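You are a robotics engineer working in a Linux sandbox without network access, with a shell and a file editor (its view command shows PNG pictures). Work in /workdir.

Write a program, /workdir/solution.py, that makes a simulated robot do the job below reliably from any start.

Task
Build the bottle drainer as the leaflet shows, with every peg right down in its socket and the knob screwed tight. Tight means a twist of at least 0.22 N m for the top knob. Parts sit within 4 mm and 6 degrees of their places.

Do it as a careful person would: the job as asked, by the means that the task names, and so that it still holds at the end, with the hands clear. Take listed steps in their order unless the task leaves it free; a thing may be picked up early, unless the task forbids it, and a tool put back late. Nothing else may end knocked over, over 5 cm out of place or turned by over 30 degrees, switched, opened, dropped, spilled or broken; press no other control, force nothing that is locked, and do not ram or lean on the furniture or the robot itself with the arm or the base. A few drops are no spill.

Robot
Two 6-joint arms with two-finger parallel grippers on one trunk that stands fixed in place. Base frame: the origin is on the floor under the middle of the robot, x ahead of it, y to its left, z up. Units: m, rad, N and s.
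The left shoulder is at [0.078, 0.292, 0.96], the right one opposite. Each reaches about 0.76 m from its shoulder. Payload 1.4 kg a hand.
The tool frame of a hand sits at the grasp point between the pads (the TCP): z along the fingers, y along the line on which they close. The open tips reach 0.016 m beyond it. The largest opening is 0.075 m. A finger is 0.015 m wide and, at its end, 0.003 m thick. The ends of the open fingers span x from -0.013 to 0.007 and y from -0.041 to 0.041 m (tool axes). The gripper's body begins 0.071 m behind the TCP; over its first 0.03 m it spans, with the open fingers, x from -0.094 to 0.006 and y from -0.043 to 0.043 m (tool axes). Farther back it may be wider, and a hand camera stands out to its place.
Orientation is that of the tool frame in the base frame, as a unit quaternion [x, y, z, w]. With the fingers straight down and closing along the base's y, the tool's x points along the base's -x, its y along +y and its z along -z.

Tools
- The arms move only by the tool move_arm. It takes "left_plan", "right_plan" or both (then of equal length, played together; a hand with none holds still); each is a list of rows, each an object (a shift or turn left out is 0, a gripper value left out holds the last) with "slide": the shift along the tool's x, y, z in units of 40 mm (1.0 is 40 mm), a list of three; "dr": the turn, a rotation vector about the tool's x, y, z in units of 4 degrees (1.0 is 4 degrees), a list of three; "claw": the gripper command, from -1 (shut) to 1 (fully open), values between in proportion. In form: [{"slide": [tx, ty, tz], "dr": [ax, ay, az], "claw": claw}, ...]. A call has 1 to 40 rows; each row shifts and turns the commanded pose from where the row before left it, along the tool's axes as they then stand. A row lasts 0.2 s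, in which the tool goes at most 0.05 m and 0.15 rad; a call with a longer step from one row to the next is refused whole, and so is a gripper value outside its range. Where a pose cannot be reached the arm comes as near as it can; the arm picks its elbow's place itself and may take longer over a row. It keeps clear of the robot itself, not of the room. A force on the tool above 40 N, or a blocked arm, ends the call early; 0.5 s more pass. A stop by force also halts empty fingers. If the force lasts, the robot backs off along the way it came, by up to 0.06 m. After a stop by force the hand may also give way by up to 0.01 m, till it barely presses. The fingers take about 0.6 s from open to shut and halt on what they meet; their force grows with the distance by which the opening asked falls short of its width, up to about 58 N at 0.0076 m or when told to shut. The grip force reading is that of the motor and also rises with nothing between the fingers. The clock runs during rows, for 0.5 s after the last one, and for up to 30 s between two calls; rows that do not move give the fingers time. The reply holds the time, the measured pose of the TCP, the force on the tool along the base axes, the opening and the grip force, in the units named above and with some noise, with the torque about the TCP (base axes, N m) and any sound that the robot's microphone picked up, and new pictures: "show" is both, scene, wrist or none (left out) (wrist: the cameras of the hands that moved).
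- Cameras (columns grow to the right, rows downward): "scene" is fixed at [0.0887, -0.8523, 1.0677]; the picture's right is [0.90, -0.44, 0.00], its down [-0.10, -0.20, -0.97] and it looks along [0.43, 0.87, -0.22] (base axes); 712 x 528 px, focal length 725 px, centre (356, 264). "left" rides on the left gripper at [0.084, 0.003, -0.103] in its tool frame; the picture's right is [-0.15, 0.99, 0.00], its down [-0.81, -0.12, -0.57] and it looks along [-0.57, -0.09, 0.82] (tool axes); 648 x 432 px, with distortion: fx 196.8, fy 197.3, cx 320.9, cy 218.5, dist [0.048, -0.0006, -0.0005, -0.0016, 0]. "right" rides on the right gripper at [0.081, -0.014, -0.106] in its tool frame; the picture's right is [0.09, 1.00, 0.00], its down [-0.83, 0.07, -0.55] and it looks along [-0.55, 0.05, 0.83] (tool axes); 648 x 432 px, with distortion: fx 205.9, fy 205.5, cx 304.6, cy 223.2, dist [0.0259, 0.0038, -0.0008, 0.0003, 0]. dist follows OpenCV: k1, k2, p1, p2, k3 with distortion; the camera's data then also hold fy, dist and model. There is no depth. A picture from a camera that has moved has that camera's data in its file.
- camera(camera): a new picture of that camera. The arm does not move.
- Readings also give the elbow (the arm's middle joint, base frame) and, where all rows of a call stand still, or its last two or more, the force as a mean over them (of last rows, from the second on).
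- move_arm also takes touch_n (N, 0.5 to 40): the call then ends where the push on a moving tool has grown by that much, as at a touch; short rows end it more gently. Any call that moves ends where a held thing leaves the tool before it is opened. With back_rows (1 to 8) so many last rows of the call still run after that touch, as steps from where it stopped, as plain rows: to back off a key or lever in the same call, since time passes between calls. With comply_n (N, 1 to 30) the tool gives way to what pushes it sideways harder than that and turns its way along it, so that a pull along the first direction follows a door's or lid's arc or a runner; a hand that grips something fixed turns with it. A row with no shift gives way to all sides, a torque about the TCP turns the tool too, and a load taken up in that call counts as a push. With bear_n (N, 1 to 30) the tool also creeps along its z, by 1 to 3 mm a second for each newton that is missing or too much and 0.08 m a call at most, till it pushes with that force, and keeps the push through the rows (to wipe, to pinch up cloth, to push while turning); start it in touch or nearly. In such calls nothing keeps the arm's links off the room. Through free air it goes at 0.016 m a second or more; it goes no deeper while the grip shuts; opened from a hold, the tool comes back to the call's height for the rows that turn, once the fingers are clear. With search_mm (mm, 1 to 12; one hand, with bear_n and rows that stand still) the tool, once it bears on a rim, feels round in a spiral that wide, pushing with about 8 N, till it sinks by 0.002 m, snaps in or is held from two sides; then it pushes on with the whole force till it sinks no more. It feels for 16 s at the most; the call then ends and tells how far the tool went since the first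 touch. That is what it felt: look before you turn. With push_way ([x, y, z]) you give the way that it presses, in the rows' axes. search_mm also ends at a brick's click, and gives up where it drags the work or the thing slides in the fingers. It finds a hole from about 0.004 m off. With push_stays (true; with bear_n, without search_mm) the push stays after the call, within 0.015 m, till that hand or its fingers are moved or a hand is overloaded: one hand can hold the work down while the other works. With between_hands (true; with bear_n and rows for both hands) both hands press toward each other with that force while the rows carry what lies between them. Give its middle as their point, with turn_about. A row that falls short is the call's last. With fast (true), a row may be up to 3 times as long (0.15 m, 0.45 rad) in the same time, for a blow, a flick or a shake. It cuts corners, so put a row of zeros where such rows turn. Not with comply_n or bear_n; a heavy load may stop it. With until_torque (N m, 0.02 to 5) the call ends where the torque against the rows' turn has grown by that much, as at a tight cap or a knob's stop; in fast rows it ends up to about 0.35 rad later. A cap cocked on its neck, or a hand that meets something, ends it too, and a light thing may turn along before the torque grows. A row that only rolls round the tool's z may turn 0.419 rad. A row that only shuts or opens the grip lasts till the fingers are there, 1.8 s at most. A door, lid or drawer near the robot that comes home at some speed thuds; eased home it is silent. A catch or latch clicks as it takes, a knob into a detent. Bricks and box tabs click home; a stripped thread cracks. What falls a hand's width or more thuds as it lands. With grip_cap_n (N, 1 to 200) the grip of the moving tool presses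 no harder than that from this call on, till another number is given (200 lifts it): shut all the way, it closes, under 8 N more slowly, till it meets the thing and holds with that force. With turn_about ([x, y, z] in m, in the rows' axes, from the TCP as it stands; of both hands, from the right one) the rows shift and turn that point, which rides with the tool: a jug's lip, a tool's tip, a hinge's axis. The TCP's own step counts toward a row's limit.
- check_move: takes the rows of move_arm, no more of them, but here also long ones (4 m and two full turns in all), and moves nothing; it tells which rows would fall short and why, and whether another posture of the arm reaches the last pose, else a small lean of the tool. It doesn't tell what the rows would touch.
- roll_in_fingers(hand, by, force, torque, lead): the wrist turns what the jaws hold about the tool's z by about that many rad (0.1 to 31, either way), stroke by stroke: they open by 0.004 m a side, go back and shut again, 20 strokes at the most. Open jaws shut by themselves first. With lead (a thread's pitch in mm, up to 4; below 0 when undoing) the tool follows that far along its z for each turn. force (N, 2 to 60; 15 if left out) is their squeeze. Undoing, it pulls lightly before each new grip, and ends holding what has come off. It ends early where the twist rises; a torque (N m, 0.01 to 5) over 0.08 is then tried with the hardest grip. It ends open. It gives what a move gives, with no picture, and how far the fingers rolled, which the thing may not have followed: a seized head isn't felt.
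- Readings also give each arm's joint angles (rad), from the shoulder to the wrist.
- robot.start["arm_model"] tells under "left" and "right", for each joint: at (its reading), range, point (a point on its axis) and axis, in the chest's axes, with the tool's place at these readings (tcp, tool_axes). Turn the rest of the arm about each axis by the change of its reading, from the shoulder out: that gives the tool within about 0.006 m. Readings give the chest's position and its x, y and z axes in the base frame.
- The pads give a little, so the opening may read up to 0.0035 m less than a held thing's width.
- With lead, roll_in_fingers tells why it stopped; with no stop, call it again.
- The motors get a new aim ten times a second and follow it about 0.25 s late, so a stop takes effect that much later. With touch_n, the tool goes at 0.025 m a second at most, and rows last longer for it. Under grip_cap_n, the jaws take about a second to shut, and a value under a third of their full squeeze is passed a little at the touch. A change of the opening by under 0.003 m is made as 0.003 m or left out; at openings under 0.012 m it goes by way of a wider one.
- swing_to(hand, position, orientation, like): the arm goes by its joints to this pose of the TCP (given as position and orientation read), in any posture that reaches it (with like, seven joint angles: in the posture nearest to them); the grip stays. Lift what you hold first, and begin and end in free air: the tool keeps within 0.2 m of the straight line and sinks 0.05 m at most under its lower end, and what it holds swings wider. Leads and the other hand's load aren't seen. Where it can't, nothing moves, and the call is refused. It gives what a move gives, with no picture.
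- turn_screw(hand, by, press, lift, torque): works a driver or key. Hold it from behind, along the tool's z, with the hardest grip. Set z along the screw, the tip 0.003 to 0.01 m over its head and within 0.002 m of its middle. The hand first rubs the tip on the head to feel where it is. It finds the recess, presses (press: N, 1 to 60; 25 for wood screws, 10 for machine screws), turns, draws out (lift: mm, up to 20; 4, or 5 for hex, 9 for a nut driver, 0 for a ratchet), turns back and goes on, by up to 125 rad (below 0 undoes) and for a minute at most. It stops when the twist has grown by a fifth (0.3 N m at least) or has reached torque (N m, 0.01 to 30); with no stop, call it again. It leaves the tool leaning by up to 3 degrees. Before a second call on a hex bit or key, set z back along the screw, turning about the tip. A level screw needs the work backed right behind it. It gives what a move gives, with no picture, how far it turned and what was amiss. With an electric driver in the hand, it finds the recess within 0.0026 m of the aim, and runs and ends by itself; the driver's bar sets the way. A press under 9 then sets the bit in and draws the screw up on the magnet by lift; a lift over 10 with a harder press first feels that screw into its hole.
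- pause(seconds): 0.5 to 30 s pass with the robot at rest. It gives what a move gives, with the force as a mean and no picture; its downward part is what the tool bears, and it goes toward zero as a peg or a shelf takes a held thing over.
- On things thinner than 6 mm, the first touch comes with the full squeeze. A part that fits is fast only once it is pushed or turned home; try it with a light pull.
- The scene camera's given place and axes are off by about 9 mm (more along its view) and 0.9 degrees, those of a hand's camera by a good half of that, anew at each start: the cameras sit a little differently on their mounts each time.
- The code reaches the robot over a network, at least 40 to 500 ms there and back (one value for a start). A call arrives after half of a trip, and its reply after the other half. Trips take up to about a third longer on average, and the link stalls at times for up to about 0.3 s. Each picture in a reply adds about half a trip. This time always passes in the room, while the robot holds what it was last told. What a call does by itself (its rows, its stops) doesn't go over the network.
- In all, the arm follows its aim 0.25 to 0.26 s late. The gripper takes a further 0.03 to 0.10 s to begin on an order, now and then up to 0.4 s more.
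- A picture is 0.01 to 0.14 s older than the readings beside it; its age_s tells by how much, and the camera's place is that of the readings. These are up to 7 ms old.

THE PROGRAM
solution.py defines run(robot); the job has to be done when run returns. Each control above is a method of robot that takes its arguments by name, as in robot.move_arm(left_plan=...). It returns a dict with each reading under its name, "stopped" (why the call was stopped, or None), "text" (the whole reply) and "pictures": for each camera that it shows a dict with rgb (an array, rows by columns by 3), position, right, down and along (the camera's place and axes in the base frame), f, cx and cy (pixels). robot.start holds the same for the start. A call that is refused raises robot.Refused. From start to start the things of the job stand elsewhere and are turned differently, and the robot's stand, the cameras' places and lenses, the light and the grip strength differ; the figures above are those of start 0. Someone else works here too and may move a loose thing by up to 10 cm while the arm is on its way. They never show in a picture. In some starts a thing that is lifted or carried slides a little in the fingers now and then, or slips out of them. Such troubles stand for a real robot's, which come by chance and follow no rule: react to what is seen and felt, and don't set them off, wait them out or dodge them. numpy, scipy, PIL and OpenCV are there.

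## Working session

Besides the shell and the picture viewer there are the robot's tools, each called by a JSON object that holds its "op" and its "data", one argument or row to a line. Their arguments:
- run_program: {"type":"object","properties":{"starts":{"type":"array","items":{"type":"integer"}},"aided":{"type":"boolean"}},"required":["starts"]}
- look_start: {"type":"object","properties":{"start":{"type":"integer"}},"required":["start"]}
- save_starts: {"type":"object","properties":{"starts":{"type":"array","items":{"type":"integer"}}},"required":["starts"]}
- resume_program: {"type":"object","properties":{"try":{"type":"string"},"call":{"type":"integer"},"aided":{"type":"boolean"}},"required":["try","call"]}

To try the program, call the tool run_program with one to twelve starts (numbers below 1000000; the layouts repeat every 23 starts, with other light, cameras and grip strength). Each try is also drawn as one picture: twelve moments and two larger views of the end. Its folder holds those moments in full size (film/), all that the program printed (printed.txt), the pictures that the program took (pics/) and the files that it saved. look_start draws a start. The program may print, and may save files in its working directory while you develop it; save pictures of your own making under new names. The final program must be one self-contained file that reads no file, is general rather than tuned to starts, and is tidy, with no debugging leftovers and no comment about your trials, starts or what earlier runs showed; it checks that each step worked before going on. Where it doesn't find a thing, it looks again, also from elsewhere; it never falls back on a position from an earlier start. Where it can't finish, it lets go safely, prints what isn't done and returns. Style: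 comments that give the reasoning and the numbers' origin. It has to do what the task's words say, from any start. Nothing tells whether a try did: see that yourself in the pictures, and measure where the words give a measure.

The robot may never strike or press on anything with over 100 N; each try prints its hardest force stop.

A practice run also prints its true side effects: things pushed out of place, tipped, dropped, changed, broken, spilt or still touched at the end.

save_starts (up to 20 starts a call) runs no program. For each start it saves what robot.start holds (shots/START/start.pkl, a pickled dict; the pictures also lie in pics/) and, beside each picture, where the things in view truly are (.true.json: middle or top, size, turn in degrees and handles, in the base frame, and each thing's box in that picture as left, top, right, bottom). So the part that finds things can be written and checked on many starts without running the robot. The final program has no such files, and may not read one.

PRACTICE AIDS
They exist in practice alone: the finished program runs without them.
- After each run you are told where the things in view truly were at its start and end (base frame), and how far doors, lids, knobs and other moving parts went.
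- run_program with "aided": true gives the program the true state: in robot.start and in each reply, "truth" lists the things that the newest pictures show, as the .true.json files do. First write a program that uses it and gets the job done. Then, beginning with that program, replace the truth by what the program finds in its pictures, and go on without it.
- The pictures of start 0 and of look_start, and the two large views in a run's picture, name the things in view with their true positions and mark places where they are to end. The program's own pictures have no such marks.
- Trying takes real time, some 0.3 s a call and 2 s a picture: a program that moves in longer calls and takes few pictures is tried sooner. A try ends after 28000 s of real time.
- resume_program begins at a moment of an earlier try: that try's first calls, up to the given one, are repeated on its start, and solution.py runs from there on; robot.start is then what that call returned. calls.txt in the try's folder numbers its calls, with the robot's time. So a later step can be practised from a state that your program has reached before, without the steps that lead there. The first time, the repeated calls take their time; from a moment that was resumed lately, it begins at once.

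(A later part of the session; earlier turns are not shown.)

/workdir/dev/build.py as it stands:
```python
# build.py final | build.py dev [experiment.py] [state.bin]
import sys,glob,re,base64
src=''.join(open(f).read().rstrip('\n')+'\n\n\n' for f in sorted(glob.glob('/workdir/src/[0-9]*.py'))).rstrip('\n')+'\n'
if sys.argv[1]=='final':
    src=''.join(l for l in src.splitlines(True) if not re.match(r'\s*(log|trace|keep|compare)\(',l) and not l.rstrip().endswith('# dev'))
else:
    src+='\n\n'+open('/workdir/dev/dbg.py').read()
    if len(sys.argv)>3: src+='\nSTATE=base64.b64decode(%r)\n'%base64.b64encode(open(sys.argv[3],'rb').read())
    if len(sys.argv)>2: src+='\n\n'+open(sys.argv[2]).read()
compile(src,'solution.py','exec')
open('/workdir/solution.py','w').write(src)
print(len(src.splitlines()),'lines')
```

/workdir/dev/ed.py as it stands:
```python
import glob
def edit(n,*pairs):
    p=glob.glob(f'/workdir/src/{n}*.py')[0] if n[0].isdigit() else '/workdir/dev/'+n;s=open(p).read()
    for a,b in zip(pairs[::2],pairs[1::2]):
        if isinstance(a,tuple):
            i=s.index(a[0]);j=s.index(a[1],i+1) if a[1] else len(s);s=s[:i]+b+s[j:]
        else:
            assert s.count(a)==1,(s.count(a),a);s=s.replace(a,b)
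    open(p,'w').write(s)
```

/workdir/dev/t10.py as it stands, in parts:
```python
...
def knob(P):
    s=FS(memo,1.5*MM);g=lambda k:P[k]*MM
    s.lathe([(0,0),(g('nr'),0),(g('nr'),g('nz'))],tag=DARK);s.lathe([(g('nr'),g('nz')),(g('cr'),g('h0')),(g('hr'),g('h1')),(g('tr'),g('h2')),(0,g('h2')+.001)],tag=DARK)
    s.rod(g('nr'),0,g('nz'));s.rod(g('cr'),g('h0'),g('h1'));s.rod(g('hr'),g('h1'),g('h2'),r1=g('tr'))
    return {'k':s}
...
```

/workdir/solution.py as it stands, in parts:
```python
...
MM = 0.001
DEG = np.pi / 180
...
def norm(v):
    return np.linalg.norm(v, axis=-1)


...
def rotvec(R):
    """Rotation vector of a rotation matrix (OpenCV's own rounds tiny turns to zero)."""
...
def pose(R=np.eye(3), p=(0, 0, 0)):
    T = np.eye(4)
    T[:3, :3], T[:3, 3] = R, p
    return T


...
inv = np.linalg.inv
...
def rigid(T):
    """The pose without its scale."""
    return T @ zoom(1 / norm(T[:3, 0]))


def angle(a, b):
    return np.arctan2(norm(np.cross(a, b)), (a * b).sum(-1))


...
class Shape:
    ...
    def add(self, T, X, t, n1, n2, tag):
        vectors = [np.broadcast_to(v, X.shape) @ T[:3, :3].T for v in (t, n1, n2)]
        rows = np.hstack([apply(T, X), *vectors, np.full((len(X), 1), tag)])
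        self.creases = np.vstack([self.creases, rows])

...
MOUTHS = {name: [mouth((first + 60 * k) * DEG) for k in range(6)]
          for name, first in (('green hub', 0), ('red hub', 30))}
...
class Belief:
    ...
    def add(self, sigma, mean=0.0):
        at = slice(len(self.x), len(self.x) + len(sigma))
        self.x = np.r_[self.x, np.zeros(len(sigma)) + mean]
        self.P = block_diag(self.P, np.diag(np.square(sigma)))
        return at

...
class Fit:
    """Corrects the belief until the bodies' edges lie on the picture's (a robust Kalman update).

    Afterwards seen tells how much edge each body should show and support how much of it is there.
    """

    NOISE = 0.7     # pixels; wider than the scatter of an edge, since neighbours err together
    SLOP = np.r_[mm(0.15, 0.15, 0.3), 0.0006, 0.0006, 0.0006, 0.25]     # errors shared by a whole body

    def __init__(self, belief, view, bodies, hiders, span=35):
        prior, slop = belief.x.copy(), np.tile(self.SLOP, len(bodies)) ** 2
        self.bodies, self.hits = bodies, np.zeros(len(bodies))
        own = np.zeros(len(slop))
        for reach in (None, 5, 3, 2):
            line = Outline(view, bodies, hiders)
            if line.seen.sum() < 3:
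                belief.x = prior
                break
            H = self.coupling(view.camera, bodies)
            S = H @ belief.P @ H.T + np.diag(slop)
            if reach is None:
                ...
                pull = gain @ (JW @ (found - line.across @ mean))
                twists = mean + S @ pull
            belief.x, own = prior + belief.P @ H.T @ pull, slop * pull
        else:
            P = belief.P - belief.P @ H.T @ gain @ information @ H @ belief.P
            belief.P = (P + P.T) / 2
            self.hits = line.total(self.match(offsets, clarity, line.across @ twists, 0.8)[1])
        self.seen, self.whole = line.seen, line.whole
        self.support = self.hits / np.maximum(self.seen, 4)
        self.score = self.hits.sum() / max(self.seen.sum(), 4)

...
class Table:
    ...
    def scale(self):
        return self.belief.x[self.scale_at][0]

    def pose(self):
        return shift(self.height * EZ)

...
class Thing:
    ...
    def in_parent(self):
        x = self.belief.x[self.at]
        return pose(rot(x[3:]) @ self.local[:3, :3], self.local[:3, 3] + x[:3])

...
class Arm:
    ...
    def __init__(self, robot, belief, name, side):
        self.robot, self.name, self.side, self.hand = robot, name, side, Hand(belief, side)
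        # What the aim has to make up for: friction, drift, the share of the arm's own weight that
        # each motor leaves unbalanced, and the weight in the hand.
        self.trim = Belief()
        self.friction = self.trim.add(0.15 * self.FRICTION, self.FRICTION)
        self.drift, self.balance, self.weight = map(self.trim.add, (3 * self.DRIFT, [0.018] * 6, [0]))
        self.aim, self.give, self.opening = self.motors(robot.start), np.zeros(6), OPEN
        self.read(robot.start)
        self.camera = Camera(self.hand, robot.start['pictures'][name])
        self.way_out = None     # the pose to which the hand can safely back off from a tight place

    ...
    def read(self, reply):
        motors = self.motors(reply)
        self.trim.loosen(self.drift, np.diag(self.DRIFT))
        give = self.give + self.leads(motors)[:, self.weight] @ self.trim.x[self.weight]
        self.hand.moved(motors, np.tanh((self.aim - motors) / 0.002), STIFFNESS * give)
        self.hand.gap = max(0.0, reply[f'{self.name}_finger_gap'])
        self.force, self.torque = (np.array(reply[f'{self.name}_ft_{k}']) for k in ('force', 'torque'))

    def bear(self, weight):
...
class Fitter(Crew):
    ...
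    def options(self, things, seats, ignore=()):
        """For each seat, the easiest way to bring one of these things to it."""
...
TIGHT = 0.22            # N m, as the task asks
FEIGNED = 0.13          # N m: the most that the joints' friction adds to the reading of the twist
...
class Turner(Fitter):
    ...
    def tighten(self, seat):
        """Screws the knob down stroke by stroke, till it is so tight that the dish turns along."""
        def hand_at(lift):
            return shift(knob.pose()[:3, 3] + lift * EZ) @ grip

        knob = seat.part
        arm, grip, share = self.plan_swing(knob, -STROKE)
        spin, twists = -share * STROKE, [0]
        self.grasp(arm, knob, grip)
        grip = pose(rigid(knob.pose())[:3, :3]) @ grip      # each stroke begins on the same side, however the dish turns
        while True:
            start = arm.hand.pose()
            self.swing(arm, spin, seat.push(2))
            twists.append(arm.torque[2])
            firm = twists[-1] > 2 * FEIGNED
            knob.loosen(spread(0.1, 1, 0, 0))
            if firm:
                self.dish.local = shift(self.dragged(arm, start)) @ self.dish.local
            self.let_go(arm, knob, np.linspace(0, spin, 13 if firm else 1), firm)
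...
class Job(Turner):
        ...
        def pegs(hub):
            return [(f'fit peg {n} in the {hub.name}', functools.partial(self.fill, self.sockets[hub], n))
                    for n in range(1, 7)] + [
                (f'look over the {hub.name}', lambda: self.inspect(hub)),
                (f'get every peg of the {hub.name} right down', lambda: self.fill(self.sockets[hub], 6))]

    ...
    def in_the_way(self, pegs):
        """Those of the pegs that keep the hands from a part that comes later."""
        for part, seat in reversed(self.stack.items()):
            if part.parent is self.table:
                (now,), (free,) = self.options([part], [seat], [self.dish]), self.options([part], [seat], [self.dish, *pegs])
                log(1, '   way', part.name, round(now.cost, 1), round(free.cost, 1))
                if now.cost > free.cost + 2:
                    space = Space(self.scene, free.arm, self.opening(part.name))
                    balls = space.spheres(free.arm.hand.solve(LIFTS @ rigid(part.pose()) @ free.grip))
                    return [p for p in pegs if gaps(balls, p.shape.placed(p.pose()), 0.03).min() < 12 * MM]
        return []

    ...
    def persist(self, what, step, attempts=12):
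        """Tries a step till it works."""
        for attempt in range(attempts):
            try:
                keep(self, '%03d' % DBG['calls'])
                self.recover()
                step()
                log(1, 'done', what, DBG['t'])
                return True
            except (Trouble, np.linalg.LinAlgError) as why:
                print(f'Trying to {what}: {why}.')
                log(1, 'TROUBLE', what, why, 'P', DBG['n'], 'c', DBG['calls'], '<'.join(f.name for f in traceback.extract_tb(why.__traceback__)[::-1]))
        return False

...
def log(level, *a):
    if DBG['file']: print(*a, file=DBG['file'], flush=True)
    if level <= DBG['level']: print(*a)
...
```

```bash
cd /workdir/dev; python - <<'E'
from ed import edit
edit('30','(16, 54.8), (9.5, 54.8)','(16, 55.2), (9.5, 55.2)','(16, 0, 54.8)','(16, 0, 55.2)')
edit('88','FEIGNED = 0.13 ','FEIGNED = 0.14 ','firm = twists[-1] > 2 * FEIGNED','firm = twists[-1] > TIGHT',
'''            # One reading counts if it is far above the mark; else it takes two in a row.
            if max(twists[-1] - FEIGNED, min(twists[-2:])) > TIGHT + FEIGNED:
''','''            # The nearer the readings are to the mark, the more strokes in a row have to pass it.
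            if any(min(twists[-n:]) > TIGHT + (3 - n) * FEIGNED for n in (1, 2, 3)):
''')
edit('85','''        change = thing.in_parent() @ inv(was)
        slid = thing.name not in MOUTHS and (norm(change[:3, 3]) > 2.5 * MM or norm(rotvec(change)) > 4 * DEG)
''','''        now = thing.in_parent()
        along = (inv(now) - inv(was))[2, 3]
        slid = thing.name not in MOUTHS and (abs(along) > 2.5 * MM or angle(now[:3, 2], was[:3, 2]) > 4 * DEG)
''')
E
python build.py final; sed -n 1,400p ../solution.py | sed -n '1,108p;205,400p'
```

```text
2498 lines
import collections
import contextlib
import functools
import itertools

import cv2
import numpy as np
from scipy.linalg import block_diag
from scipy.sparse.csgraph import dijkstra
from scipy.spatial import ConvexHull
from scipy.spatial.transform import Rotation

MM = 0.001
DEG = np.pi / 180
EX, EY, EZ = np.eye(3)
DICE = np.random.default_rng(0)


# ---------------------------------------------------------------- geometry

def norm(v):
    return np.linalg.norm(v, axis=-1)


def unit(v):
    v = np.asarray(v, float)
    return v / np.maximum(norm(v), 1e-12)[..., None]


def rot(v):
    """Rotation matrix of a rotation vector."""
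    return cv2.Rodrigues(np.array(v, float))[0]


def rotvec(R):
    """Rotation vector of a rotation matrix (OpenCV's own rounds tiny turns to zero)."""
    v = np.array([R[2, 1] - R[1, 2], R[0, 2] - R[2, 0], R[1, 0] - R[0, 1]]) / 2
    sine, cosine = norm(v), (np.trace(R[:3, :3]) - 1) / 2
    if cosine < -0.99:
        return cv2.Rodrigues(np.array(R[:3, :3]))[0].ravel()
    return v if sine < 1e-9 else v * np.arctan2(sine, cosine) / sine


def swing(a, b):
    """The smallest rotation that takes direction a to direction b."""
    return rot(unit(np.cross(a, b)) * angle(a, b))


def pose(R=np.eye(3), p=(0, 0, 0)):
    T = np.eye(4)
    T[:3, :3], T[:3, 3] = R, p
    return T


def shift(p):
    return pose(p=p)


def turn(v):
    return pose(rot(v))


def nudge(v):
    """Pose from a shift and a rotation vector."""
    return pose(rot(v[3:6]), v[:3])


def zoom(s):
    return np.diag([s, s, s, 1.0])


inv = np.linalg.inv


def apply(T, X):
    return np.asarray(X) @ T[:3, :3].T + T[:3, 3]


def skew(v):
    return np.array([[0, -v[2], v[1]], [v[2], 0, -v[0]], [-v[1], v[0], 0]])


def adjoint(T):
    """Takes a twist (shift, then turn) in the axes of T to one about the base's origin."""
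    A = np.zeros((6, 6))
    A[:3, :3] = A[3:, 3:] = T[:3, :3]
    A[:3, 3:] = skew(T[:3, 3]) @ T[:3, :3]
    return A


def rigid(T):
    """The pose without its scale."""
    return T @ zoom(1 / norm(T[:3, 0]))


def angle(a, b):
    return np.arctan2(norm(np.cross(a, b)), (a * b).sum(-1))


def heading(T):
    """How far a pose is turned about z."""
    return np.arctan2(T[1, 0], T[0, 0])


def wrap(value, period):
    return (value + period / 2) % period - period / 2



    def edges(self, eye):
        """Points, tangents, outward directions, tags, and which of them face an eye at this place."""
        X, t, n1, n2 = (self.creases[:, i:i + 3] for i in (0, 3, 6, 9))
        to_eye = unit(eye - X)
        back, front = np.sort([(n1 * to_eye).sum(1), (n2 * to_eye).sum(1)], axis=0)
        facing = (front > 0.08) & ((self.creases[:, 12] == 0) | (back < 0.08))
        c, axis = self.flanks[:, :3], self.flanks[:, 3:6]
        r, slope, side = (self.flanks[:, i:i + 1] for i in (6, 7, 8))
        height = ((eye - c) * axis).sum(1, keepdims=True)
        radial = eye - c - height * axis
        cosine = (r - slope * height) / np.maximum(norm(radial), 1e-9)[:, None]
        sine = np.sqrt(np.maximum(1 - cosine ** 2, 0))
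        u = unit(cosine * radial + side * sine * np.cross(axis, radial))
        return (np.vstack([X, c + r * u]), np.vstack([t, unit(axis - slope * u)]),
                np.vstack([n1 + n2, u]), np.r_[self.creases[:, 12], self.flanks[:, 9]],
                np.r_[facing, np.abs(cosine[:, 0]) < 0.97])

    def placed(self, T, grow=0.0):
        """Planes and bounding balls of the solids at pose T (which may hold a scale)."""
        s = norm(T[:3, 0])
        planes = self.planes @ inv(T) * s - [0, 0, 0, grow]
        return planes, np.c_[apply(T, self.bounds[:, :3]), self.bounds[:, 3] * s + 2 * max(grow, 0)]


def merge(solids):
    solids = list(solids) or [Shape().placed(np.eye(4))]
    return np.concatenate([s[0] for s in solids]), np.concatenate([s[1] for s in solids])


def hidden(X, solids):
    """Which points have a solid between them and the origin."""
    planes, bounds = solids
    near = np.clip(X @ bounds[:, :3].T / (X * X).sum(1)[:, None], 0, 1)
    i, k = np.nonzero(norm(near[..., None] * X[:, None] - bounds[:, :3]) < bounds[:, 3])
    rate = np.einsum('npj,nj->np', planes[k, :, :3], X[i]) + 1e-12
    cross = -planes[k, :, 3] / rate
    enter = np.where(rate < 0, cross, 0).max(1, initial=0)
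    leave = np.where(rate > 0, cross, 1).min(1, initial=1)
    out = np.zeros(len(X), bool)
    out[i[enter < leave]] = True
    return out


# ---------------------------------------------------------------- the drainer's parts
# Sizes are those of a set at scale 1, measured in close-up pictures; all parts of a set share one
# scale, which the cameras find. Each part's origin is the middle of its foot, with z up.

STACK = 55 * MM         # height of a hub, and of the spacer
BOSS = 30 * MM          # top of the dish's boss, on which the stack rests
POST = 203 * MM         # tip of the post's threaded stud
HEX_TOP = 184 * MM      # where the post's taper ends and its full hexagon begins
RIM = 113.4 * MM        # radius of the dish's blue rim
SOCKET = 28 * MM        # depth of a hub's socket
RACK_TOP = 28 * MM
HEX = turn(30 * DEG * EZ)       # the hexagons have their flats on the x axis


def mm(*values):
    return np.array(values, float) * MM


def mouth(azimuth):
    """Pose of a socket's mouth on its hub; the sockets lean outward by 35 degrees."""
    return turn(azimuth * EZ) @ pose(rot(35 * DEG * EY), mm(41.45, 0, 33.4))


# The green sockets stand on the hexagon's flats, the red ones on its corners.
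MOUTHS = {name: [mouth((first + 60 * k) * DEG) for k in range(6)]
          for name, first in (('green hub', 0), ('red hub', 30))}
RACK_HOLES = [shift(mm(x, y, 5)) for x in (-25, 25) for y in (-45, 0, 45)]


def dish_shape(keyed):
    """Until it is known which way the post's hexagon faces, the post counts as round."""
    s = Shape()
    s.lathe(mm((0, 0), (98.1, 0), (98.1, 2)))
    s.torus(RIM, 30.9 * MM, 2.76 * MM)
    s.lathe(mm((21.4, 14.8), (21.4, 15.8), (19.8, 30), (0, 30)))
    r = 9.22 if keyed else 8.8
    s.lathe(mm((r, 32), (r, 184), (4.4, 193.6)), HEX, sides=6 if keyed else 0)
    s.lathe(mm((3.65, 194.6), (3.65, 202.7), (0, 202.7)))
    s.rod(*mm(97, 0, 14), r1=104 * MM)
    s.rod(*mm(20, 0, 30))
    s.rod(*mm(r, 0, 184), HEX, sides=6 if keyed else 12)
    s.rod(*mm(3.65, 184, 202.7))
    ring = s.ring(14)
    for a, b in zip(ring, np.roll(ring, 1, 0)):
        s.solid([r * u + z * EZ for u in (a, b) for r, z in mm((100, 14), (104, 14), (114, 28), (117, 28))])
    return s


def hub_shape(mouths):
    s = Shape()
    s.lathe(mm((32.7, 0), (32.7, 0.4), (0, 0.4)))
    s.lathe(mm((16.15, 2), (16.15, 54.9), (9.55, 54.9), (9.55, 0)), HEX, sides=6)
    s.rod(*mm(32.7, 0, 1))
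    s.rod(*mm(16.15, 0, 54.9), HEX, sides=6)
    s.beads(mm(0, 0, 10), mm(0, 0, 45), 17 * MM)
    for T in mouths:
        s.lathe(mm((10.17, -36), (10.17, 0), (7.9, 0), (6.8, -2)), T)
        s.rod(*mm(10.17, -38, 0), T)
        s.beads(*apply(T, mm((0, 0, -32), (0, 0, -5))), 12 * MM)
    return s


def spacer_shape():
    s = Shape()
    s.lathe(mm((9.5, 0), (16, 0), (16, 55.2), (9.5, 55.2), (9.5, 0)))
    s.rod(*mm(16, 0, 55.2))
    s.beads(mm(0, 0, 10), mm(0, 0, 45), 18 * MM)
    return s


def knob_shape():
    s = Shape(1.5 * MM)
    s.lathe(mm((0, 0), (12.6, 0), (12.6, 11.9)), tag=DARK)
    s.lathe(mm((12.6, 11.9), (17.5, 15.8), (17.5, 29.6), (12.3, 33.5), (0, 33.5)), tag=DARK)
    s.rod(*mm(12.6, 0, 13))
    s.rod(*mm(12.6, 11.9, 15.8), r1=17.5 * MM)
    s.rod(*mm(17.5, 15.8, 29.6))
    s.beads(mm(0, 0, 12), mm(0, 0, 22), 18 * MM)
    return s


def peg_shape():
    s = Shape(2 * MM)
    s.lathe(mm((0, 0), (5.15, 0), (6.5, 2.25), (6.5, 112.75), (5.15, 115), (0, 115)), tag=SMOOTH)
    s.rod(*mm(6.5, 1, 114))
    s.beads(mm(0, 0, 4), mm(0, 0, 111), 7.5 * MM)
    return s


def rack_shape():
    s = Shape(4 * MM)
    corners = mm((45, 65, 0), (-45, 65, 0), (-45, -65, 0), (45, -65, 0))
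    faces, up = (EY, -EX, -EY, EX), RACK_TOP * EZ
    for k, (a, b) in enumerate(zip(corners, np.roll(corners, -1, 0))):
        s.line(a, b, faces[k], -EZ)
        s.line(a + up, b + up, faces[k], EZ)
        s.line(a, a + up, faces[k], faces[k - 1])
    s.box(corners[2], corners[0] + up)
    return s


SHAPES = {'dish': dish_shape(keyed=False), 'rack': rack_shape(),
          **{name: hub_shape(mouths) for name, mouths in MOUTHS.items()},
          'spacer': spacer_shape(), 'knob': knob_shape(), 'peg': peg_shape()}
KEYED_DISH = dish_shape(keyed=True)
RODS = {'peg': mm(6.5, 115), 'spacer': mm(16, 55)}      # radius and length of the parts that topple easily


# ---------------------------------------------------------------- the hand
# In the tool's axes, from the gripper's description and its outline in the hand cameras.

OPEN = 0.075


def finger_outline(gap):
    """The edges of both fingers that stand out against the room."""
    s = Shape(1.5 * MM)
    for side in (-1, 1):
        def at(x, thickness, z):
            return mm(x, side * thickness, z) + side * gap / 2 * EY
        s.line(at(6.43, 2.29, 14.95), at(6.43, 7.16, -12.25), EX, side * EY, tag=DARK)
        s.line(at(6.43, 7.16, -12.25), at(6.43, 19.54, -42), EX, side * EY, tag=DARK)
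        s.line(at(6.43, 0.5, 14.95), at(6.43, 1.8, 14.95), EX, EZ, tag=DARK)
        s.line(at(4.43, 0, 14.95), at(-7.02, 0, 14.95), -side * EY, 0.1 * EZ, tag=DARK)
        s.line(at(-7.02, 0, 14.95), at(-36.45, 0, -27), -side * EY, -0.1 * EX, tag=DARK)
    return s


@functools.lru_cache(None)
def hand_shape(gap_mm):
    """The hand's solids, which block its camera's view, and beads that fill it."""
    s, half = Shape(), gap_mm / 2
    z, thickness, back = (15, -12, -27, -42, -52, -64), (2.3, 7.2, 13.4, 19.5, 23, 23), (-7, -26, -36.5, -58, -94, -94)
    for side in (-1, 1):
        for k in range(4):
            s.solid([mm(x, side * (half + u), z[i]) for i in (k, k + 1)
                     for x in (6.4, back[i]) for u in (0, thickness[i])])
        for level in (13, 8, 2, -5, -13, -23, -34, -46, -58):
            r = max(2, np.interp(-level, np.negative(z), thickness) / 2 + 0.5)
            rear = np.interp(-level, np.negative(z), back)
            y = side * (half + r - 0.7)
            s.beads(mm(6.4 - 0.7 * r, y, level), mm(rear + 0.7 * r, y, level), r * MM, 6 * MM)
    width = max(48, half + 24)
    s.box(mm(-94, -width, -80), mm(6.4, width, -52))
    s.box(mm(-80, -36, -200), mm(-8, 36, -80))
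    for x in (-10, -33, -56, -79):
        s.beads(mm(x, -36, -76), mm(x, 36, -76), 19 * MM)
    s.beads(mm(-44, 0, -105), mm(-44, 0, -166), 35 * MM)
    return s


# ---------------------------------------------------------------- fitting shapes to pictures
```

```bash
cd /workdir; cat src/50_kin.py src/75_space.py; awk 'length>120{print FILENAME": "FNR": "length}' solution.py; cat > dev/lint.py <<'E'
import ast,re,sys,builtins,collections
src=open('/workdir/solution.py').read();T=ast.parse(src)
names=collections.Counter(n.id for n in ast.walk(T) if isinstance(n,ast.Name) and isinstance(n.ctx,ast.Load))
attrs=collections.Counter(n.attr for n in ast.walk(T) if isinstance(n,ast.Attribute) and isinstance(n.ctx,ast.Load))
stored={n.id for n in ast.walk(T) if isinstance(n,ast.Name) and isinstance(n.ctx,ast.Store)}|{n.arg for n in ast.walk(T) if isinstance(n,ast.arg)}
for n in ast.walk(T):
    if isinstance(n,(ast.FunctionDef,ast.ClassDef)):
        stored.add(n.name)
        if not names[n.name]+attrs[n.name] and not n.name.startswith('__'): print('unused def',n.name)
    if isinstance(n,ast.alias):
        stored.add(n.asname or n.name)
        if not names[n.asname or n.name]: print('unused import',n.name)
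    if isinstance(n,ast.Attribute) and isinstance(n.ctx,ast.Store) and not attrs[n.attr]: print('unused attr',n.attr,n.lineno)
    if isinstance(n,ast.Name) and isinstance(n.ctx,ast.Store) and not names[n.id]+attrs[n.id] and n.id!='_': print('unused name',n.id,n.lineno)
    if isinstance(n,ast.ExceptHandler) and n.name: stored.add(n.name)
    if isinstance(n,ast.FunctionDef):
        L={x.id for x in ast.walk(n) if isinstance(x,ast.Name) and isinstance(x.ctx,ast.Load)}
        for x in ast.walk(n):
            i=x.id if isinstance(x,ast.Name) else x.arg if isinstance(x,ast.arg) else None
            if i and i not in L and i not in('_','self'): print('unused local',n.name,i,x.lineno)
print('undefined',[n for n in names if n not in stored and not hasattr(builtins,n)])
E
python dev/lint.py; python - <<'E'
import re
s=open('/workdir/solution.py').read();print([s[:m.start()].count('\n') for m in re.finditer(r'\n{4,}',s)])
E
```

```text
# ---------------------------------------------------------------- arm kinematics
# Lengths and joint ranges are those of robot.start["arm_model"]. side is -1 for the left arm and
# +1 for the right one, which mirrors it. The functions take one posture or a whole array of them.

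LOW = np.array([-2.583, -1.536, 0.42, -1.536, 0.035, -2.059])   # a straighter elbow can lock
HIGH = np.array([3.019, 2.059, 3.054, 1.536, 3.107, 2.059])
UPPER_ARM, FOREARM, WRIST, CRANK = 0.264, 0.2522, 0.074, 0.2402
TOOL = np.array([0.044, 0, 0.1663])
LEVER = np.array([0.6, 0.6, 0.5, 0.25, 0.2, 0.15])      # about how far each joint is from the hand
STIFFNESS = np.array([80, 80, 80, 10, 10, 10])          # N m/rad: the torque read per rad of lag


def shoulder(side):
    return np.array([0.06, -0.3 * side, 0.96])


def hinge(axis, angle, at=(0, 0, 0)):
    T = np.empty(np.shape(angle) + (4, 4))
    T[...] = shift(at)
    i, k = (axis + 1) % 3, (axis + 2) % 3
    T[..., i, i] = T[..., k, k] = np.cos(angle)
    T[..., k, i] = np.sin(angle)
    T[..., i, k] = -T[..., k, i]
    return T


def frames(side, q):
    """The poses of the six links and of the tool."""
    q = np.moveaxis(np.asarray(q), -1, 0)
    steps = (hinge(2, side * q[0], shoulder(side)), hinge(1, q[1], 0.02 * EX),
             hinge(1, q[2] - CRANK, UPPER_ARM * EZ), hinge(1, q[3] + CRANK, FOREARM * EZ),
             hinge(0, side * (q[4] - np.pi / 2), WRIST * EZ), hinge(2, side * q[5]), shift(TOOL))
    return list(itertools.accumulate(steps, np.matmul))


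def fk(side, q):
    return frames(side, q)[6]


def ik(side, T):
    """Joint angles for a tool pose; NaN where it is out of reach."""
    R = T[..., :3, :3]
    W = T[..., :3, 3] - R @ TOOL - shoulder(side)
    bearing = np.arctan2(W[..., 1], W[..., 0])
    M = hinge(2, -bearing)[..., :3, :3] @ R
    pitch = np.arctan2(M[..., 0, 2], M[..., 2, 2]) % (2 * np.pi)
    r = norm(W[..., :2]) - 0.02 - WRIST * np.sin(pitch)
    z = W[..., 2] - WRIST * np.cos(pitch)
    with np.errstate(invalid='ignore'):
        bend = np.arccos((r * r + z * z - UPPER_ARM ** 2 - FOREARM ** 2) / (2 * UPPER_ARM * FOREARM))
    lean = np.arctan2(r, z) - np.arctan2(FOREARM * np.sin(bend), UPPER_ARM + FOREARM * np.cos(bend))
    return np.stack([side * bearing, lean, bend + CRANK, pitch - lean - bend - CRANK,
                     np.pi / 2 - side * np.arcsin(np.clip(M[..., 1, 2], -1, 1)),
                     side * np.arctan2(M[..., 1, 0], M[..., 1, 1])], axis=-1)


def leeway(q):
    """How far the posture is from the nearest joint limit; negative beyond it or out of reach."""
    return np.nan_to_num(np.minimum(q - LOW, HIGH - q).min(-1), nan=-1.0)


def stretch(q):
    """1 for a straight elbow, falling to 0 as it bends."""
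    return np.exp(-((q[..., 2] - CRANK) / 0.4) ** 2)


def screws(side, F, about=np.zeros(3)):
    """The twist (shift at a point, then turn) of each joint, as columns."""
    axes = np.stack([sign * T[..., :3, k] for T, k, sign in zip(F, (2, 1, 1, 1, 0, 2), (side, 1, 1, 1, side, side))], -1)
    places = np.stack([T[..., :3, 3] - about for T in F[:6]], -1)
    return np.concatenate([np.cross(places, axes, axis=-2), axes], -2)


def jacobian(side, F):
    return screws(side, F, F[6][..., :3, 3])


def damped_inverse(J):
    return np.swapaxes(J, -1, -2) @ inv(J @ np.swapaxes(J, -1, -2) + 1e-4 * np.eye(6))


def weight_torques(side, F):
    """The torque of the arm's own weight about each joint, from rough masses of a light arm."""
    masses = ((1.4, (0, 0, 0.13)), (1.0, (0, 0, 0.125)), (0.46, (-0.04, 0, 0.06)),
              (0.4, (0, 0, 0.01)), (0.7, (0, 0, 0.07)))
    S, torques = screws(side, F), np.zeros(6)
    for link, (mass, centre) in enumerate(masses, 1):
        weight = -9.81 * mass * EZ
        torques[:link + 1] += np.r_[weight, np.cross(apply(F[link], centre), weight)] @ S[:, :link + 1]
    return torques


# ---------------------------------------------------------------- clearances

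def link_shape(a, b, r):
    s = Shape()
    s.beads(a, b, r)
    s.rod(r, -r, norm(b - a) + r, pose(swing(EZ, b - a), a), sides=8)
    return s


LINKS = {1: link_shape(mm(0, 0, 170), mm(0, 0, 264), 0.048),        # upper arm
         2: link_shape(mm(-50, 0, 30), mm(0, 0, 252), 0.042),       # forearm
         3: link_shape(mm(-45, 0, 30), mm(-55, 0, 74), 0.038)}      # wrist motor


def body_shape():
    """The shelf that carries both arms, and the mast behind it."""
    s = Shape()
    s.box((-0.11, -0.46, 0.80), (0.165, 0.46, 0.885))
    s.box((-0.12, -0.05, 0.80), (0.0, 0.05, 1.8))
    for side in (-1, 1):
        s.rod(0.06, -0.1, 0.05, shift(shoulder(side)))
    return s


BODY = body_shape().placed(np.eye(4))


def carry(T, balls):
    """Balls moved by one pose or by each of an array of poses."""
    X = balls[:, :3] @ np.swapaxes(T[..., :3, :3], -1, -2) + T[..., None, :3, 3]
    return np.concatenate([X, np.broadcast_to(balls[:, 3:], X.shape[:-1] + (1,))], axis=-1)


def distances(A, B):
    """Gaps between each ball of A (any leading shape) and each of B."""
    a, b = A[..., :3], B[:, :3]
    squared = (a * a).sum(-1)[..., None] + (b * b).sum(-1) - 2 * a @ b.T
    return np.sqrt(np.maximum(squared, 0)) - A[..., 3:] - B[:, 3]


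def gaps(balls, solids, enough):
    """For each ball its gap to the nearest solid, up to enough."""
    planes, bounds = solids
    flat = balls.reshape(-1, 4)
    out = np.full(len(flat), enough)
    for first in range(0, len(flat), 4000):
        part = flat[first:first + 4000]
        i, k = np.nonzero(distances(part, bounds) < enough)
        beyond = (planes[k, :, :3] @ part[i, :3, None])[..., 0] + planes[k, :, 3]
        np.minimum.at(out, first + i, beyond.max(1, initial=-1) - part[i, 3])
    return out.reshape(balls.shape[:-1])


# ---------------------------------------------------------------- planning moves

DOWN = turn(np.pi * EY)     # the hand pointing straight down, with its camera toward the robot


def slant(bearing, pitch):
    """The hand turned to a bearing, with its fingers raised forward from straight down by pitch."""
    return hinge(2, bearing) @ hinge(1, -np.asarray(pitch)) @ DOWN


class Space:
    """The room that one arm has, with its fingers so far open and with what it holds."""

    MARGIN = 18 * MM        # on the way from one place to another
    LEEWAY = 0.05           # rad kept from the joints' limits

    def __init__(self, scene, arm, opening=None, ignore=(), alone=False):
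        self.hand = arm.hand
        things = [t for t in scene.known() if t not in ignore]
        other = next(c for c in scene.cameras if c is not arm.camera)
        limbs = [Limb(other.hand, k, s) for k, s in [*LINKS.items(), (6, other.shape), (6, other.hand.shape)]]
        self.solids = merge([BODY, *(limb.shape.placed(limb.pose(), 15 * MM) for limb in limbs if not alone),
                             *(t.shape.placed(t.pose()) for t in things if t.base is not arm.hand)])
        gap = max(arm.hand.gap, arm.opening) if opening is None else opening
        held = [carry(inv(arm.hand.pose()) @ t.pose(), t.shape.balls) for t in things if t.base is arm.hand]
        self.balls = np.vstack([hand_shape(int(round(gap / MM))).balls, arm.camera.shape.balls, *held])
        # Until the table has been surveyed, the arm stays above the height of the post.
        self.floor = scene.table.height + (0 if scene.surveyed else 0.245)

    def spheres(self, q):
        F = frames(self.hand.side, q)
        return np.concatenate([carry(F[6], self.balls), *(carry(F[k], s.balls) for k, s in LINKS.items())], axis=-2)

    def clearance(self, q):
        B = self.spheres(q)
        return np.minimum(gaps(B, self.solids, 0.03), B[..., 2] - B[..., 3] - self.floor).min(-1)

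    def cost(self, poses, least=0.0):
        """Rates rows of poses that belong together: the nearer a limit or a thing the worse, inf if barred."""
        q = self.hand.solve(poses)
        ok, cost = leeway(q).min(-1) > 0, np.full(q.shape[:-2], np.inf)
        if ok.any():
            q = q[ok]
            room, clear, stretched = self.hand.leeway(q).min(-1), self.clearance(q).min(-1), stretch(q).max(-1)
            twisted = norm(q[:, 0, 4:] - [np.pi / 2, 0]) ** 2
            cramped = np.exp(-np.maximum(clear, 0) / 0.006)
            cost[ok] = np.where((room > self.LEEWAY) & (clear > least),
                                0.25 * twisted + 2 * np.exp(-room / 0.1) + 3 * stretched + 10 * stretched ** 2
                                + 3 * cramped + 6 * cramped ** 4, np.inf)
        return cost

    def route(self, goal):
        """Postures along a clear way to a posture: the shortest through a net of raised stopovers."""
        start = self.hand.q
        ends = np.array([start, goal])
        at_ends = self.clearance(ends)
        # Beyond the work stand the leaflet, bottles and a wall: no stopover lies farther out than need be.
        farthest = max(0.56, norm(self.spheres(ends)[..., :2] - shoulder(self.hand.side)[:2]).max() + 0.02)

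        def between(a, b, step):
            return np.linspace(a, b, 2 + int(norm((b - a) * LEVER) / step))[1:]

        def clear(q):
            # Near either end there is only as much room as that end leaves.
            need = (at_ends - 2 * MM + 8 * margin * norm((q[:, None] - ends) * LEVER)).min(1)
            return self.clearance(q) > np.minimum(need, margin)

        for count, scatter, margin in ((0, 0, self.MARGIN), (60, 0.12, self.MARGIN), (200, 0.35, self.MARGIN),
                                       (200, 0.2, self.MARGIN / 3)):
            stops = start + np.clip(DICE.uniform(-0.2, 1.2, (count, 1)), 0, 1) * (goal - start)
            stops += DICE.uniform(0, 3 * scatter, (count, 2)) @ [[0, -1, 0, 0.5, 0, 0], [0, -0.3, -1, 0.8, 0, 0]]
            stops += DICE.normal(0, scatter, (count, 6)) * [0.6, 0.3, 0.3, 1, 1, 1]
            # Some more lie all round both ends, to lead out of tight places.
            near = np.tile(fk(self.hand.side, ends), (count // 5, 1, 1))
            near[:, :3, 3] += 0.05 * unit(DICE.normal(0.7 * EZ, 1, (len(near), 3)))
            stops = np.vstack([stops, self.hand.solve(near)])
            stops = stops[self.hand.leeway(stops) > self.LEEWAY]
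            out = norm(self.spheres(stops)[..., :2] - shoulder(self.hand.side)[:2]).max(1, initial=0)
            nodes = np.vstack([ends, stops[clear(stops) & (out < farthest)]])
            length, passed = norm((nodes[:, None] - nodes) * LEVER) + 0.03, set()
            for _ in range(150):
                total, towards = dijkstra(length, indices=1, return_predecessors=True)
                if np.isinf(total[0]):
                    break
                legs = [(0, towards[0])]
                while legs[-1][1] != 1:
                    legs.append((legs[-1][1], towards[legs[-1][1]]))
                for a, b in legs:
                    if (a, b) not in passed and not clear(between(nodes[a], nodes[b], 0.01)).all():
                        length[a, b] = length[b, a] = np.inf
                        break
                    passed.add((a, b))
                else:
                    path = np.vstack([start, *(between(nodes[a], nodes[b], 0.035) for a, b in legs)])
                    return np.vstack([path[1:-1], path[-1] + 0.3 * (path[-2] - path[-1]), goal])
        raise NoWay('there is no clear way for the arm')

    def viewpoint(self, camera, point, distance, pitch, aside=0.0):
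        """A posture from which the camera sees a point, as near to the view asked for as can be."""
        to_point = point - shoulder(self.hand.side)
        turned, tilted, farther, skewed = np.array(list(itertools.product(
            np.arange(-60, 61, 20) * DEG, np.arange(-30, 46, 15) * DEG, (1, 1.25, 1.6, 2.1), (-0.5, 0, 0.5)))).T
        T = slant(np.arctan2(to_point[1], to_point[0]) + aside + turned, pitch + tilted)
        # The part of the picture that the fingers leave free lies a little off the tool's z.
        sight = distance * farther[:, None] * unit([-0.22, 0, 0.97] + skewed[:, None] * EY)
        T[:, :3, 3] = point - (T[:, :3, :3] @ (camera.mount[:3, 3] + sight)[..., None])[..., 0]
        cost = self.cost(T[:, None], self.MARGIN) + 2 * turned ** 2 + 3 * tilted ** 2 + 3 * np.log(farther) + skewed ** 2
        planes, bounds = self.solids
        for k in np.argsort(cost)[:np.isfinite(cost).sum()]:
            eye = apply(T[k], camera.mount[:3, 3])
            short = (point - eye) * (1 - 0.06 / norm(point - eye))
            if not hidden(short[None], (planes @ shift(eye), bounds - [*eye, 0]))[0]:
                return self.hand.solve(T[k])
        raise NoWay('there is no place to look from')


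solution.py: 686: 121
solution.py: 1593: 121
solution.py: 2165: 121
solution.py: 2291: 125
unused def run
unused local persist attempt 2477
unused name attempt 2477
unused attr bodies 553
unused attr balance 1359
unused attr force 1385
undefined []
[105]
```

```bash
cd /workdir/dev; cat > z2.py <<'E'
import cv2,numpy as np,glob
L=[]
for d in sorted(glob.glob('/workdir/runs/033_*')):
    im=cv2.imread(d+'/o003.jpg');L.append(cv2.resize(im[130:480,150:972],(640,272),interpolation=cv2.INTER_AREA))
cv2.imwrite('a.jpg',np.vstack([np.hstack(L[i:i+3]) for i in range(0,12,3)]))
E
python z2.py
```

```text
(no output)
```

View /workdir/dev/a.jpg

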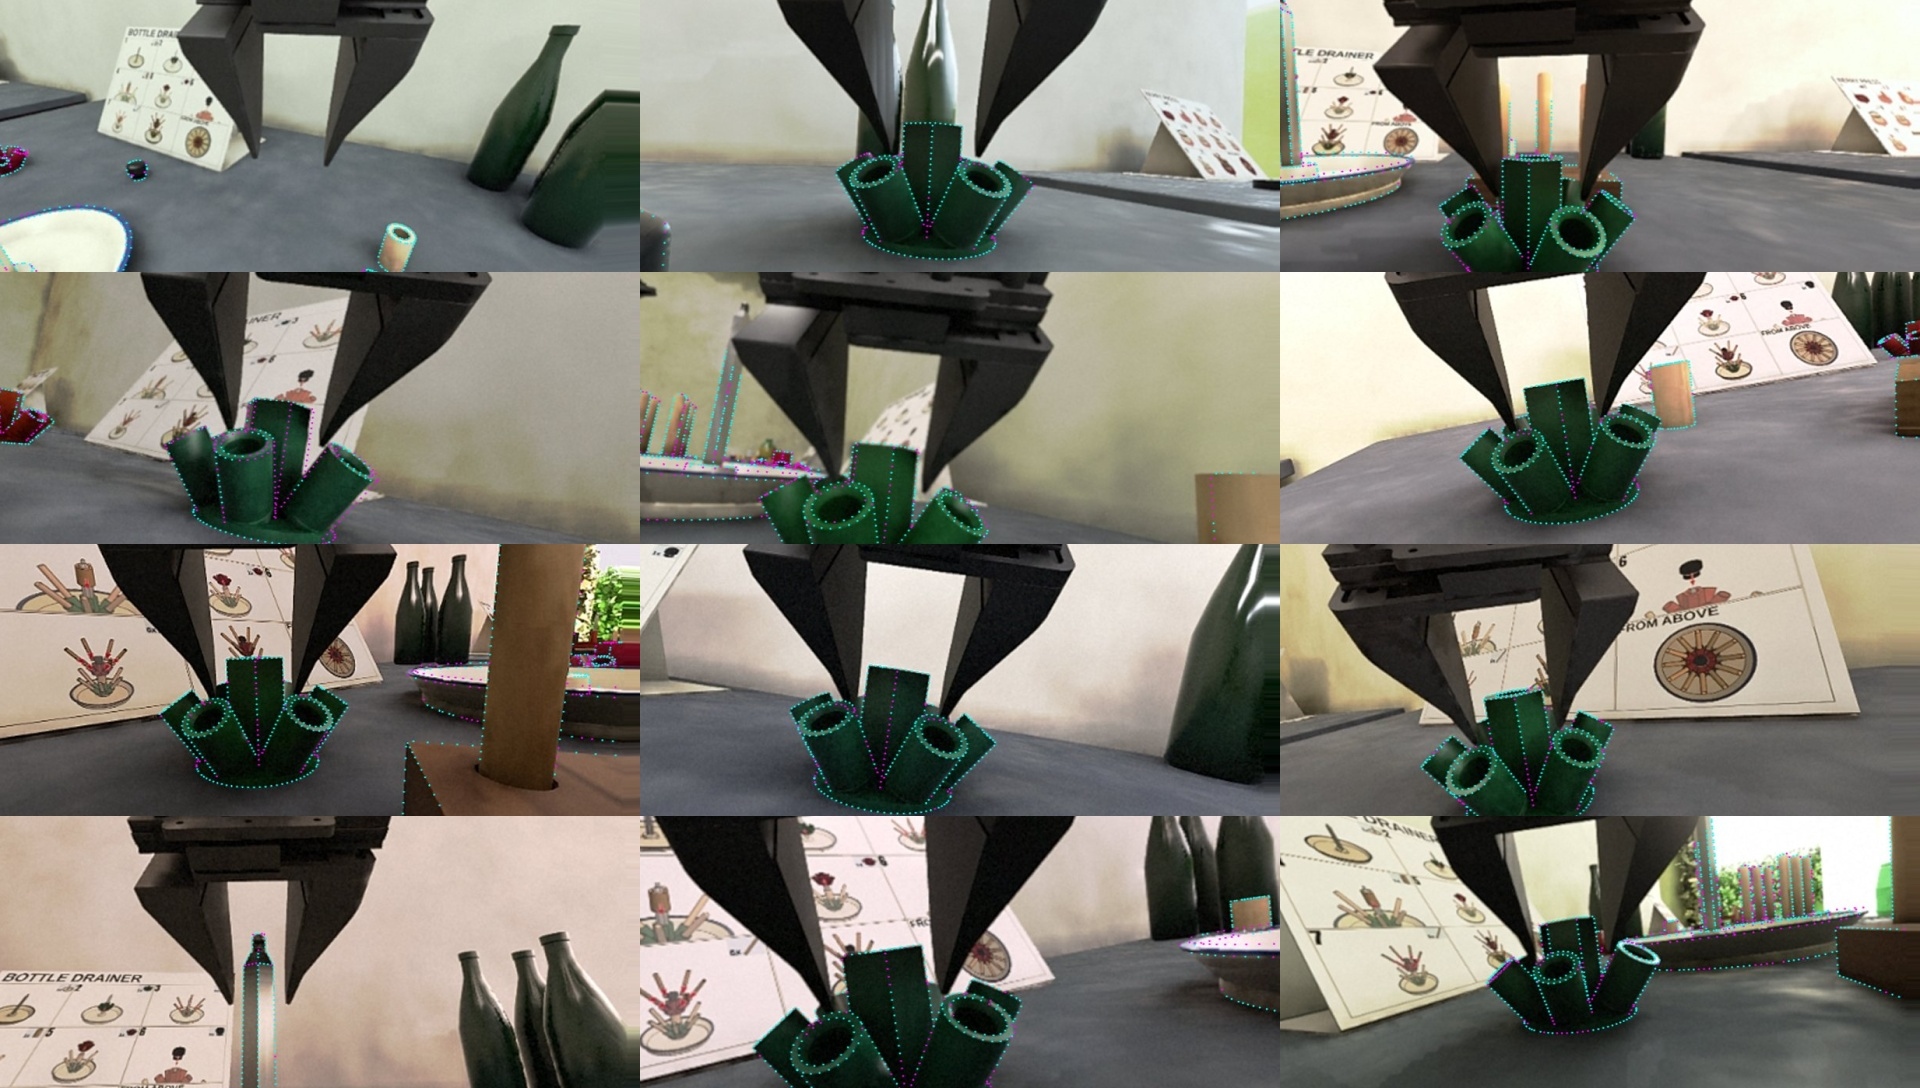

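View /workdir/runs/033_start76/film.png

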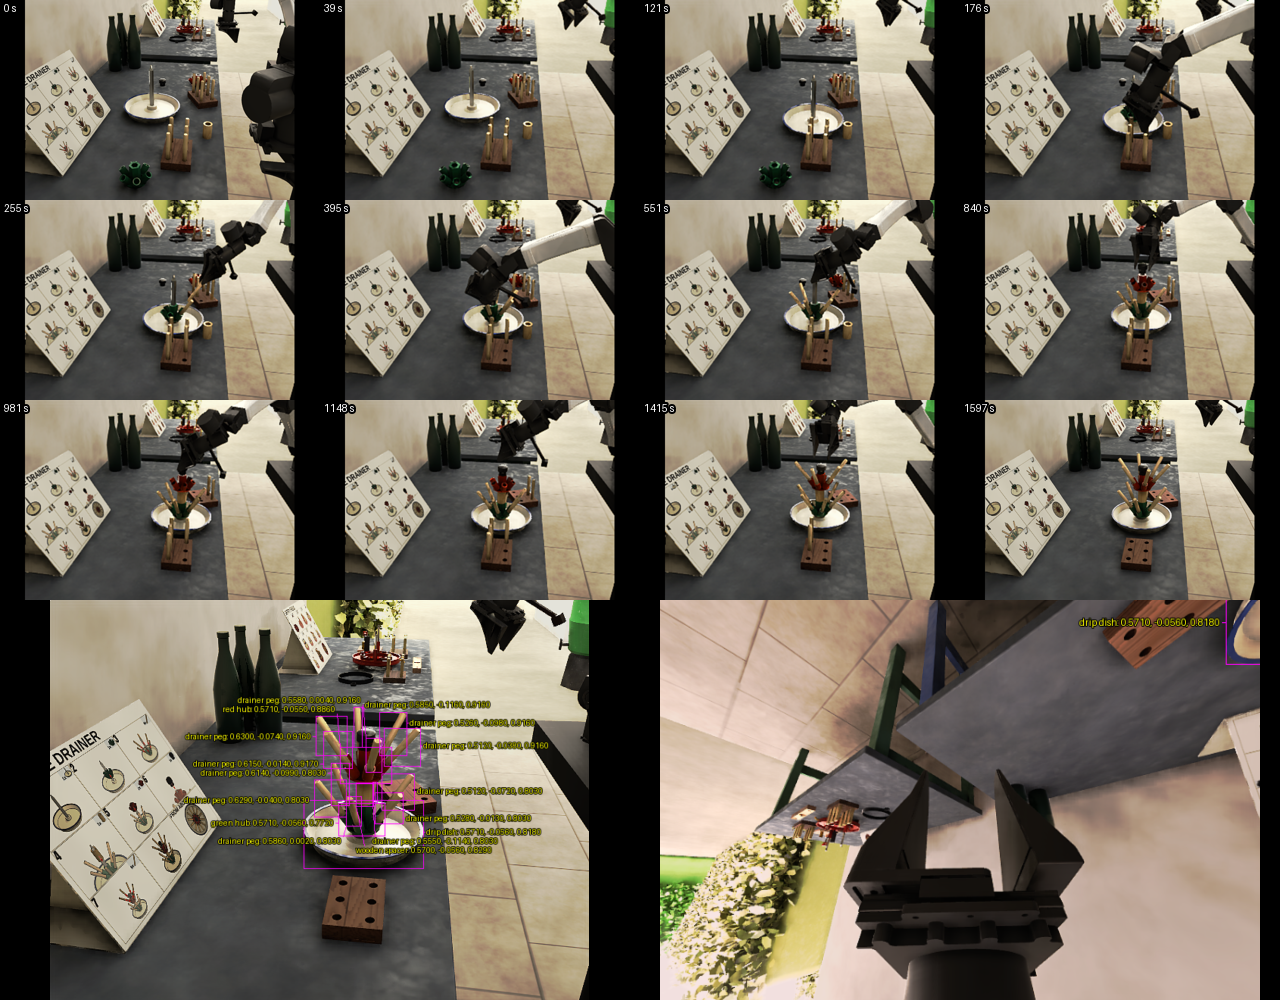

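```bash
cd /workdir/dev; for n in 686 1593 2165 2291; do sed -n ${n}p ../solution.py; done; python - <<'E'
from ed import edit
import re
p='/workdir/src/20_shape.py';s=open(p).read();open(p,'w').write(s.lstrip('\n'))
edit('10','import collections\n','''"""Builds the bottle drainer in the leaflet's order: green hub, its six pegs, spacer, red hub, knob, six pegs.

The arms' readings are off by millimetres and degrees, while a peg has about a millimetre of play at
its socket. So everything is steered by the hand cameras. Models of the parts are fitted to the
edges in each picture, and one Kalman filter keeps the parts' poses together with the errors of
arms and cameras, the table's height and the parts' scale. Moves are planned in true postures and
turned into aims that allow for the joints' friction and softness.

Each step is checked by sight or by feel. A failed check raises Trouble, and the step is taken up
again from what is then seen.
"""

import collections
''')
edit('40','self.bodies, self.hits = bodies, np.zeros(len(bodies))\n        own = np.zeros(len(slop))','self.hits, own = np.zeros(len(bodies)), np.zeros(len(slop))',
'        self.support = self.hits / np.maximum(self.seen, 4)\n','','and support how much of it is there','and hits how much of it is there')
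edit('70','self.drift, self.balance, self.weight = map','self.drift, _, self.weight = map',
"        self.force, self.torque = (np.array(reply[f'{self.name}_ft_{k}']) for k in ('force', 'torque'))\n",
"        self.torque = np.array(reply[f'{self.name}_ft_torque'])\n        self.force = np.array(reply[f'{self.name}_ft_force'])  # dev\n")
edit('50','''    axes = np.stack([sign * T[..., :3, k] for T, k, sign in zip(F, (2, 1, 1, 1, 0, 2), (side, 1, 1, 1, side, side))], -1)
''','''    axes = np.stack([T[..., :3, k] for T, k in zip(F, (2, 1, 1, 1, 0, 2))], -1) * [side, 1, 1, 1, side, side]
''')
edit('75','''        cost = self.cost(T[:, None], self.MARGIN) + 2 * turned ** 2 + 3 * tilted ** 2 + 3 * np.log(farther) + skewed ** 2
''','''        unlike = 2 * turned ** 2 + 3 * tilted ** 2 + 3 * np.log(farther) + skewed ** 2
        cost = self.cost(T[:, None], self.MARGIN) + unlike
''')
edit('88','''        grip = pose(rigid(knob.pose())[:3, :3]) @ grip      # each stroke begins on the same side, however the dish turns
''','''        # Each stroke begins on the same side, however the dish turns.
        grip = pose(rigid(knob.pose())[:3, :3]) @ grip
''')
edit('90','''                (now,), (free,) = self.options([part], [seat], [self.dish]), self.options([part], [seat], [self.dish, *pegs])
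''','''                now, free = (self.options([part], [seat], [self.dish, *gone])[0] for gone in ([], pegs))
''','for attempt in range(attempts)','for _ in range(attempts)',
'''            except (Trouble, np.linalg.LinAlgError) as why:
''','''            except (Trouble, ValueError, IndexError) as why:    # the latter two: a fit or a plan without a solution
''')
E
grep -n "\.support\b" ../src/*.py | grep -v "self.support(" ; python build.py final; python lint.py; awk 'length>120{print FNR": "length}' ../solution.py; grep -n -i -E "dev|debug|trial|run [0-9]|start [0-9]|open\(|pickle" ../solution.py | cut -c1-140; python -c "
import numpy as np;print(issubclass(np.linalg.LinAlgError,ValueError))"; rm -rf src_bak9; cp -r ../src src_bak9
```

```text
    axes = np.stack([sign * T[..., :3, k] for T, k, sign in zip(F, (2, 1, 1, 1, 0, 2), (side, 1, 1, 1, side, side))], -1)
        cost = self.cost(T[:, None], self.MARGIN) + 2 * turned ** 2 + 3 * tilted ** 2 + 3 * np.log(farther) + skewed ** 2
        grip = pose(rigid(knob.pose())[:3, :3]) @ grip      # each stroke begins on the same side, however the dish turns
                (now,), (free,) = self.options([part], [seat], [self.dish]), self.options([part], [seat], [self.dish, *pegs])
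2508 lines
unused def run
undefined []
800:    """Standard deviations of a pose: mm across and along z, degrees of tilt and about z."""
1010:        prior, trials = belief.save(), []
1016:            trials.append((np.mean([Fit(belief, view, fingers, [], 0).score for view in views]), belief.save()))
1017:        belief.restore(max(trials, key=lambda trial: trial[0])[1])
1152:        before, trials = self.save(), []
1156:            trials.append((fit.hits.sum() - 0.3 * fit.seen.sum(), self.save(), fit))
1158:        _, after, fit = max(trials, key=lambda trial: trial[0])
1699:        scene, trials = self.scene, []
1710:            trials.append((go_through(taken), scene.save()))
1711:        scene.restore(max(trials, key=lambda trial: trial[0])[1])
True
```

```bash
cd /workdir/dev; sed -i 's/\btrials\b/results/g; s/lambda trial: trial\[0\]/lambda result: result[0]/g' ../src/55_bodies.py ../src/60_scene.py ../src/80_job.py; python - <<'E'
from ed import edit
edit('70','and how it scatters: all from the readings after many free moves.','and how it scatters: calibrated as aim less reading at the end of free moves.')
edit('55','The sizes of these errors come from fitting this model to pictures taken in many postures.','The sizes of these errors are calibrated against the hand cameras, over the whole workspace.')
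E
python build.py final; python lint.py; python - <<'E'
import ast
T=ast.parse(open('/workdir/solution.py').read())
print([ (n.name,n.end_lineno-n.lineno) for n in ast.walk(T) if isinstance(n,(ast.FunctionDef,ast.ClassDef)) and not ast.get_docstring(n) and n.name!='__init__' and n.end_lineno-n.lineno>=3])
E
```

```text
2508 lines
unused def run
undefined []
[('pose', 3), ('hub_shape', 11), ('spacer_shape', 5), ('knob_shape', 8), ('peg_shape', 5), ('rack_shape', 9), ('sample', 5), ('hinge', 7), ('link_shape', 4), ('Table', 21), ('run', 7), ('solid', 6), ('add', 3), ('torus', 4), ('add', 4), ('forget', 3), ('inside', 3), ('match', 3), ('motion', 3), ('put', 3), ('motion', 5), ('motors_for', 5), ('motion', 6), ('motion', 3), ('restore', 3), ('in_view', 3), ('read', 6), ('follow', 4), ('look', 3), ('look_at', 3), ('confirm', 8), ('take', 14), ('lift', 3), ('steps', 13), ('rate', 6), ('clear', 3), ('go_through', 5), ('pegs', 4)]
```

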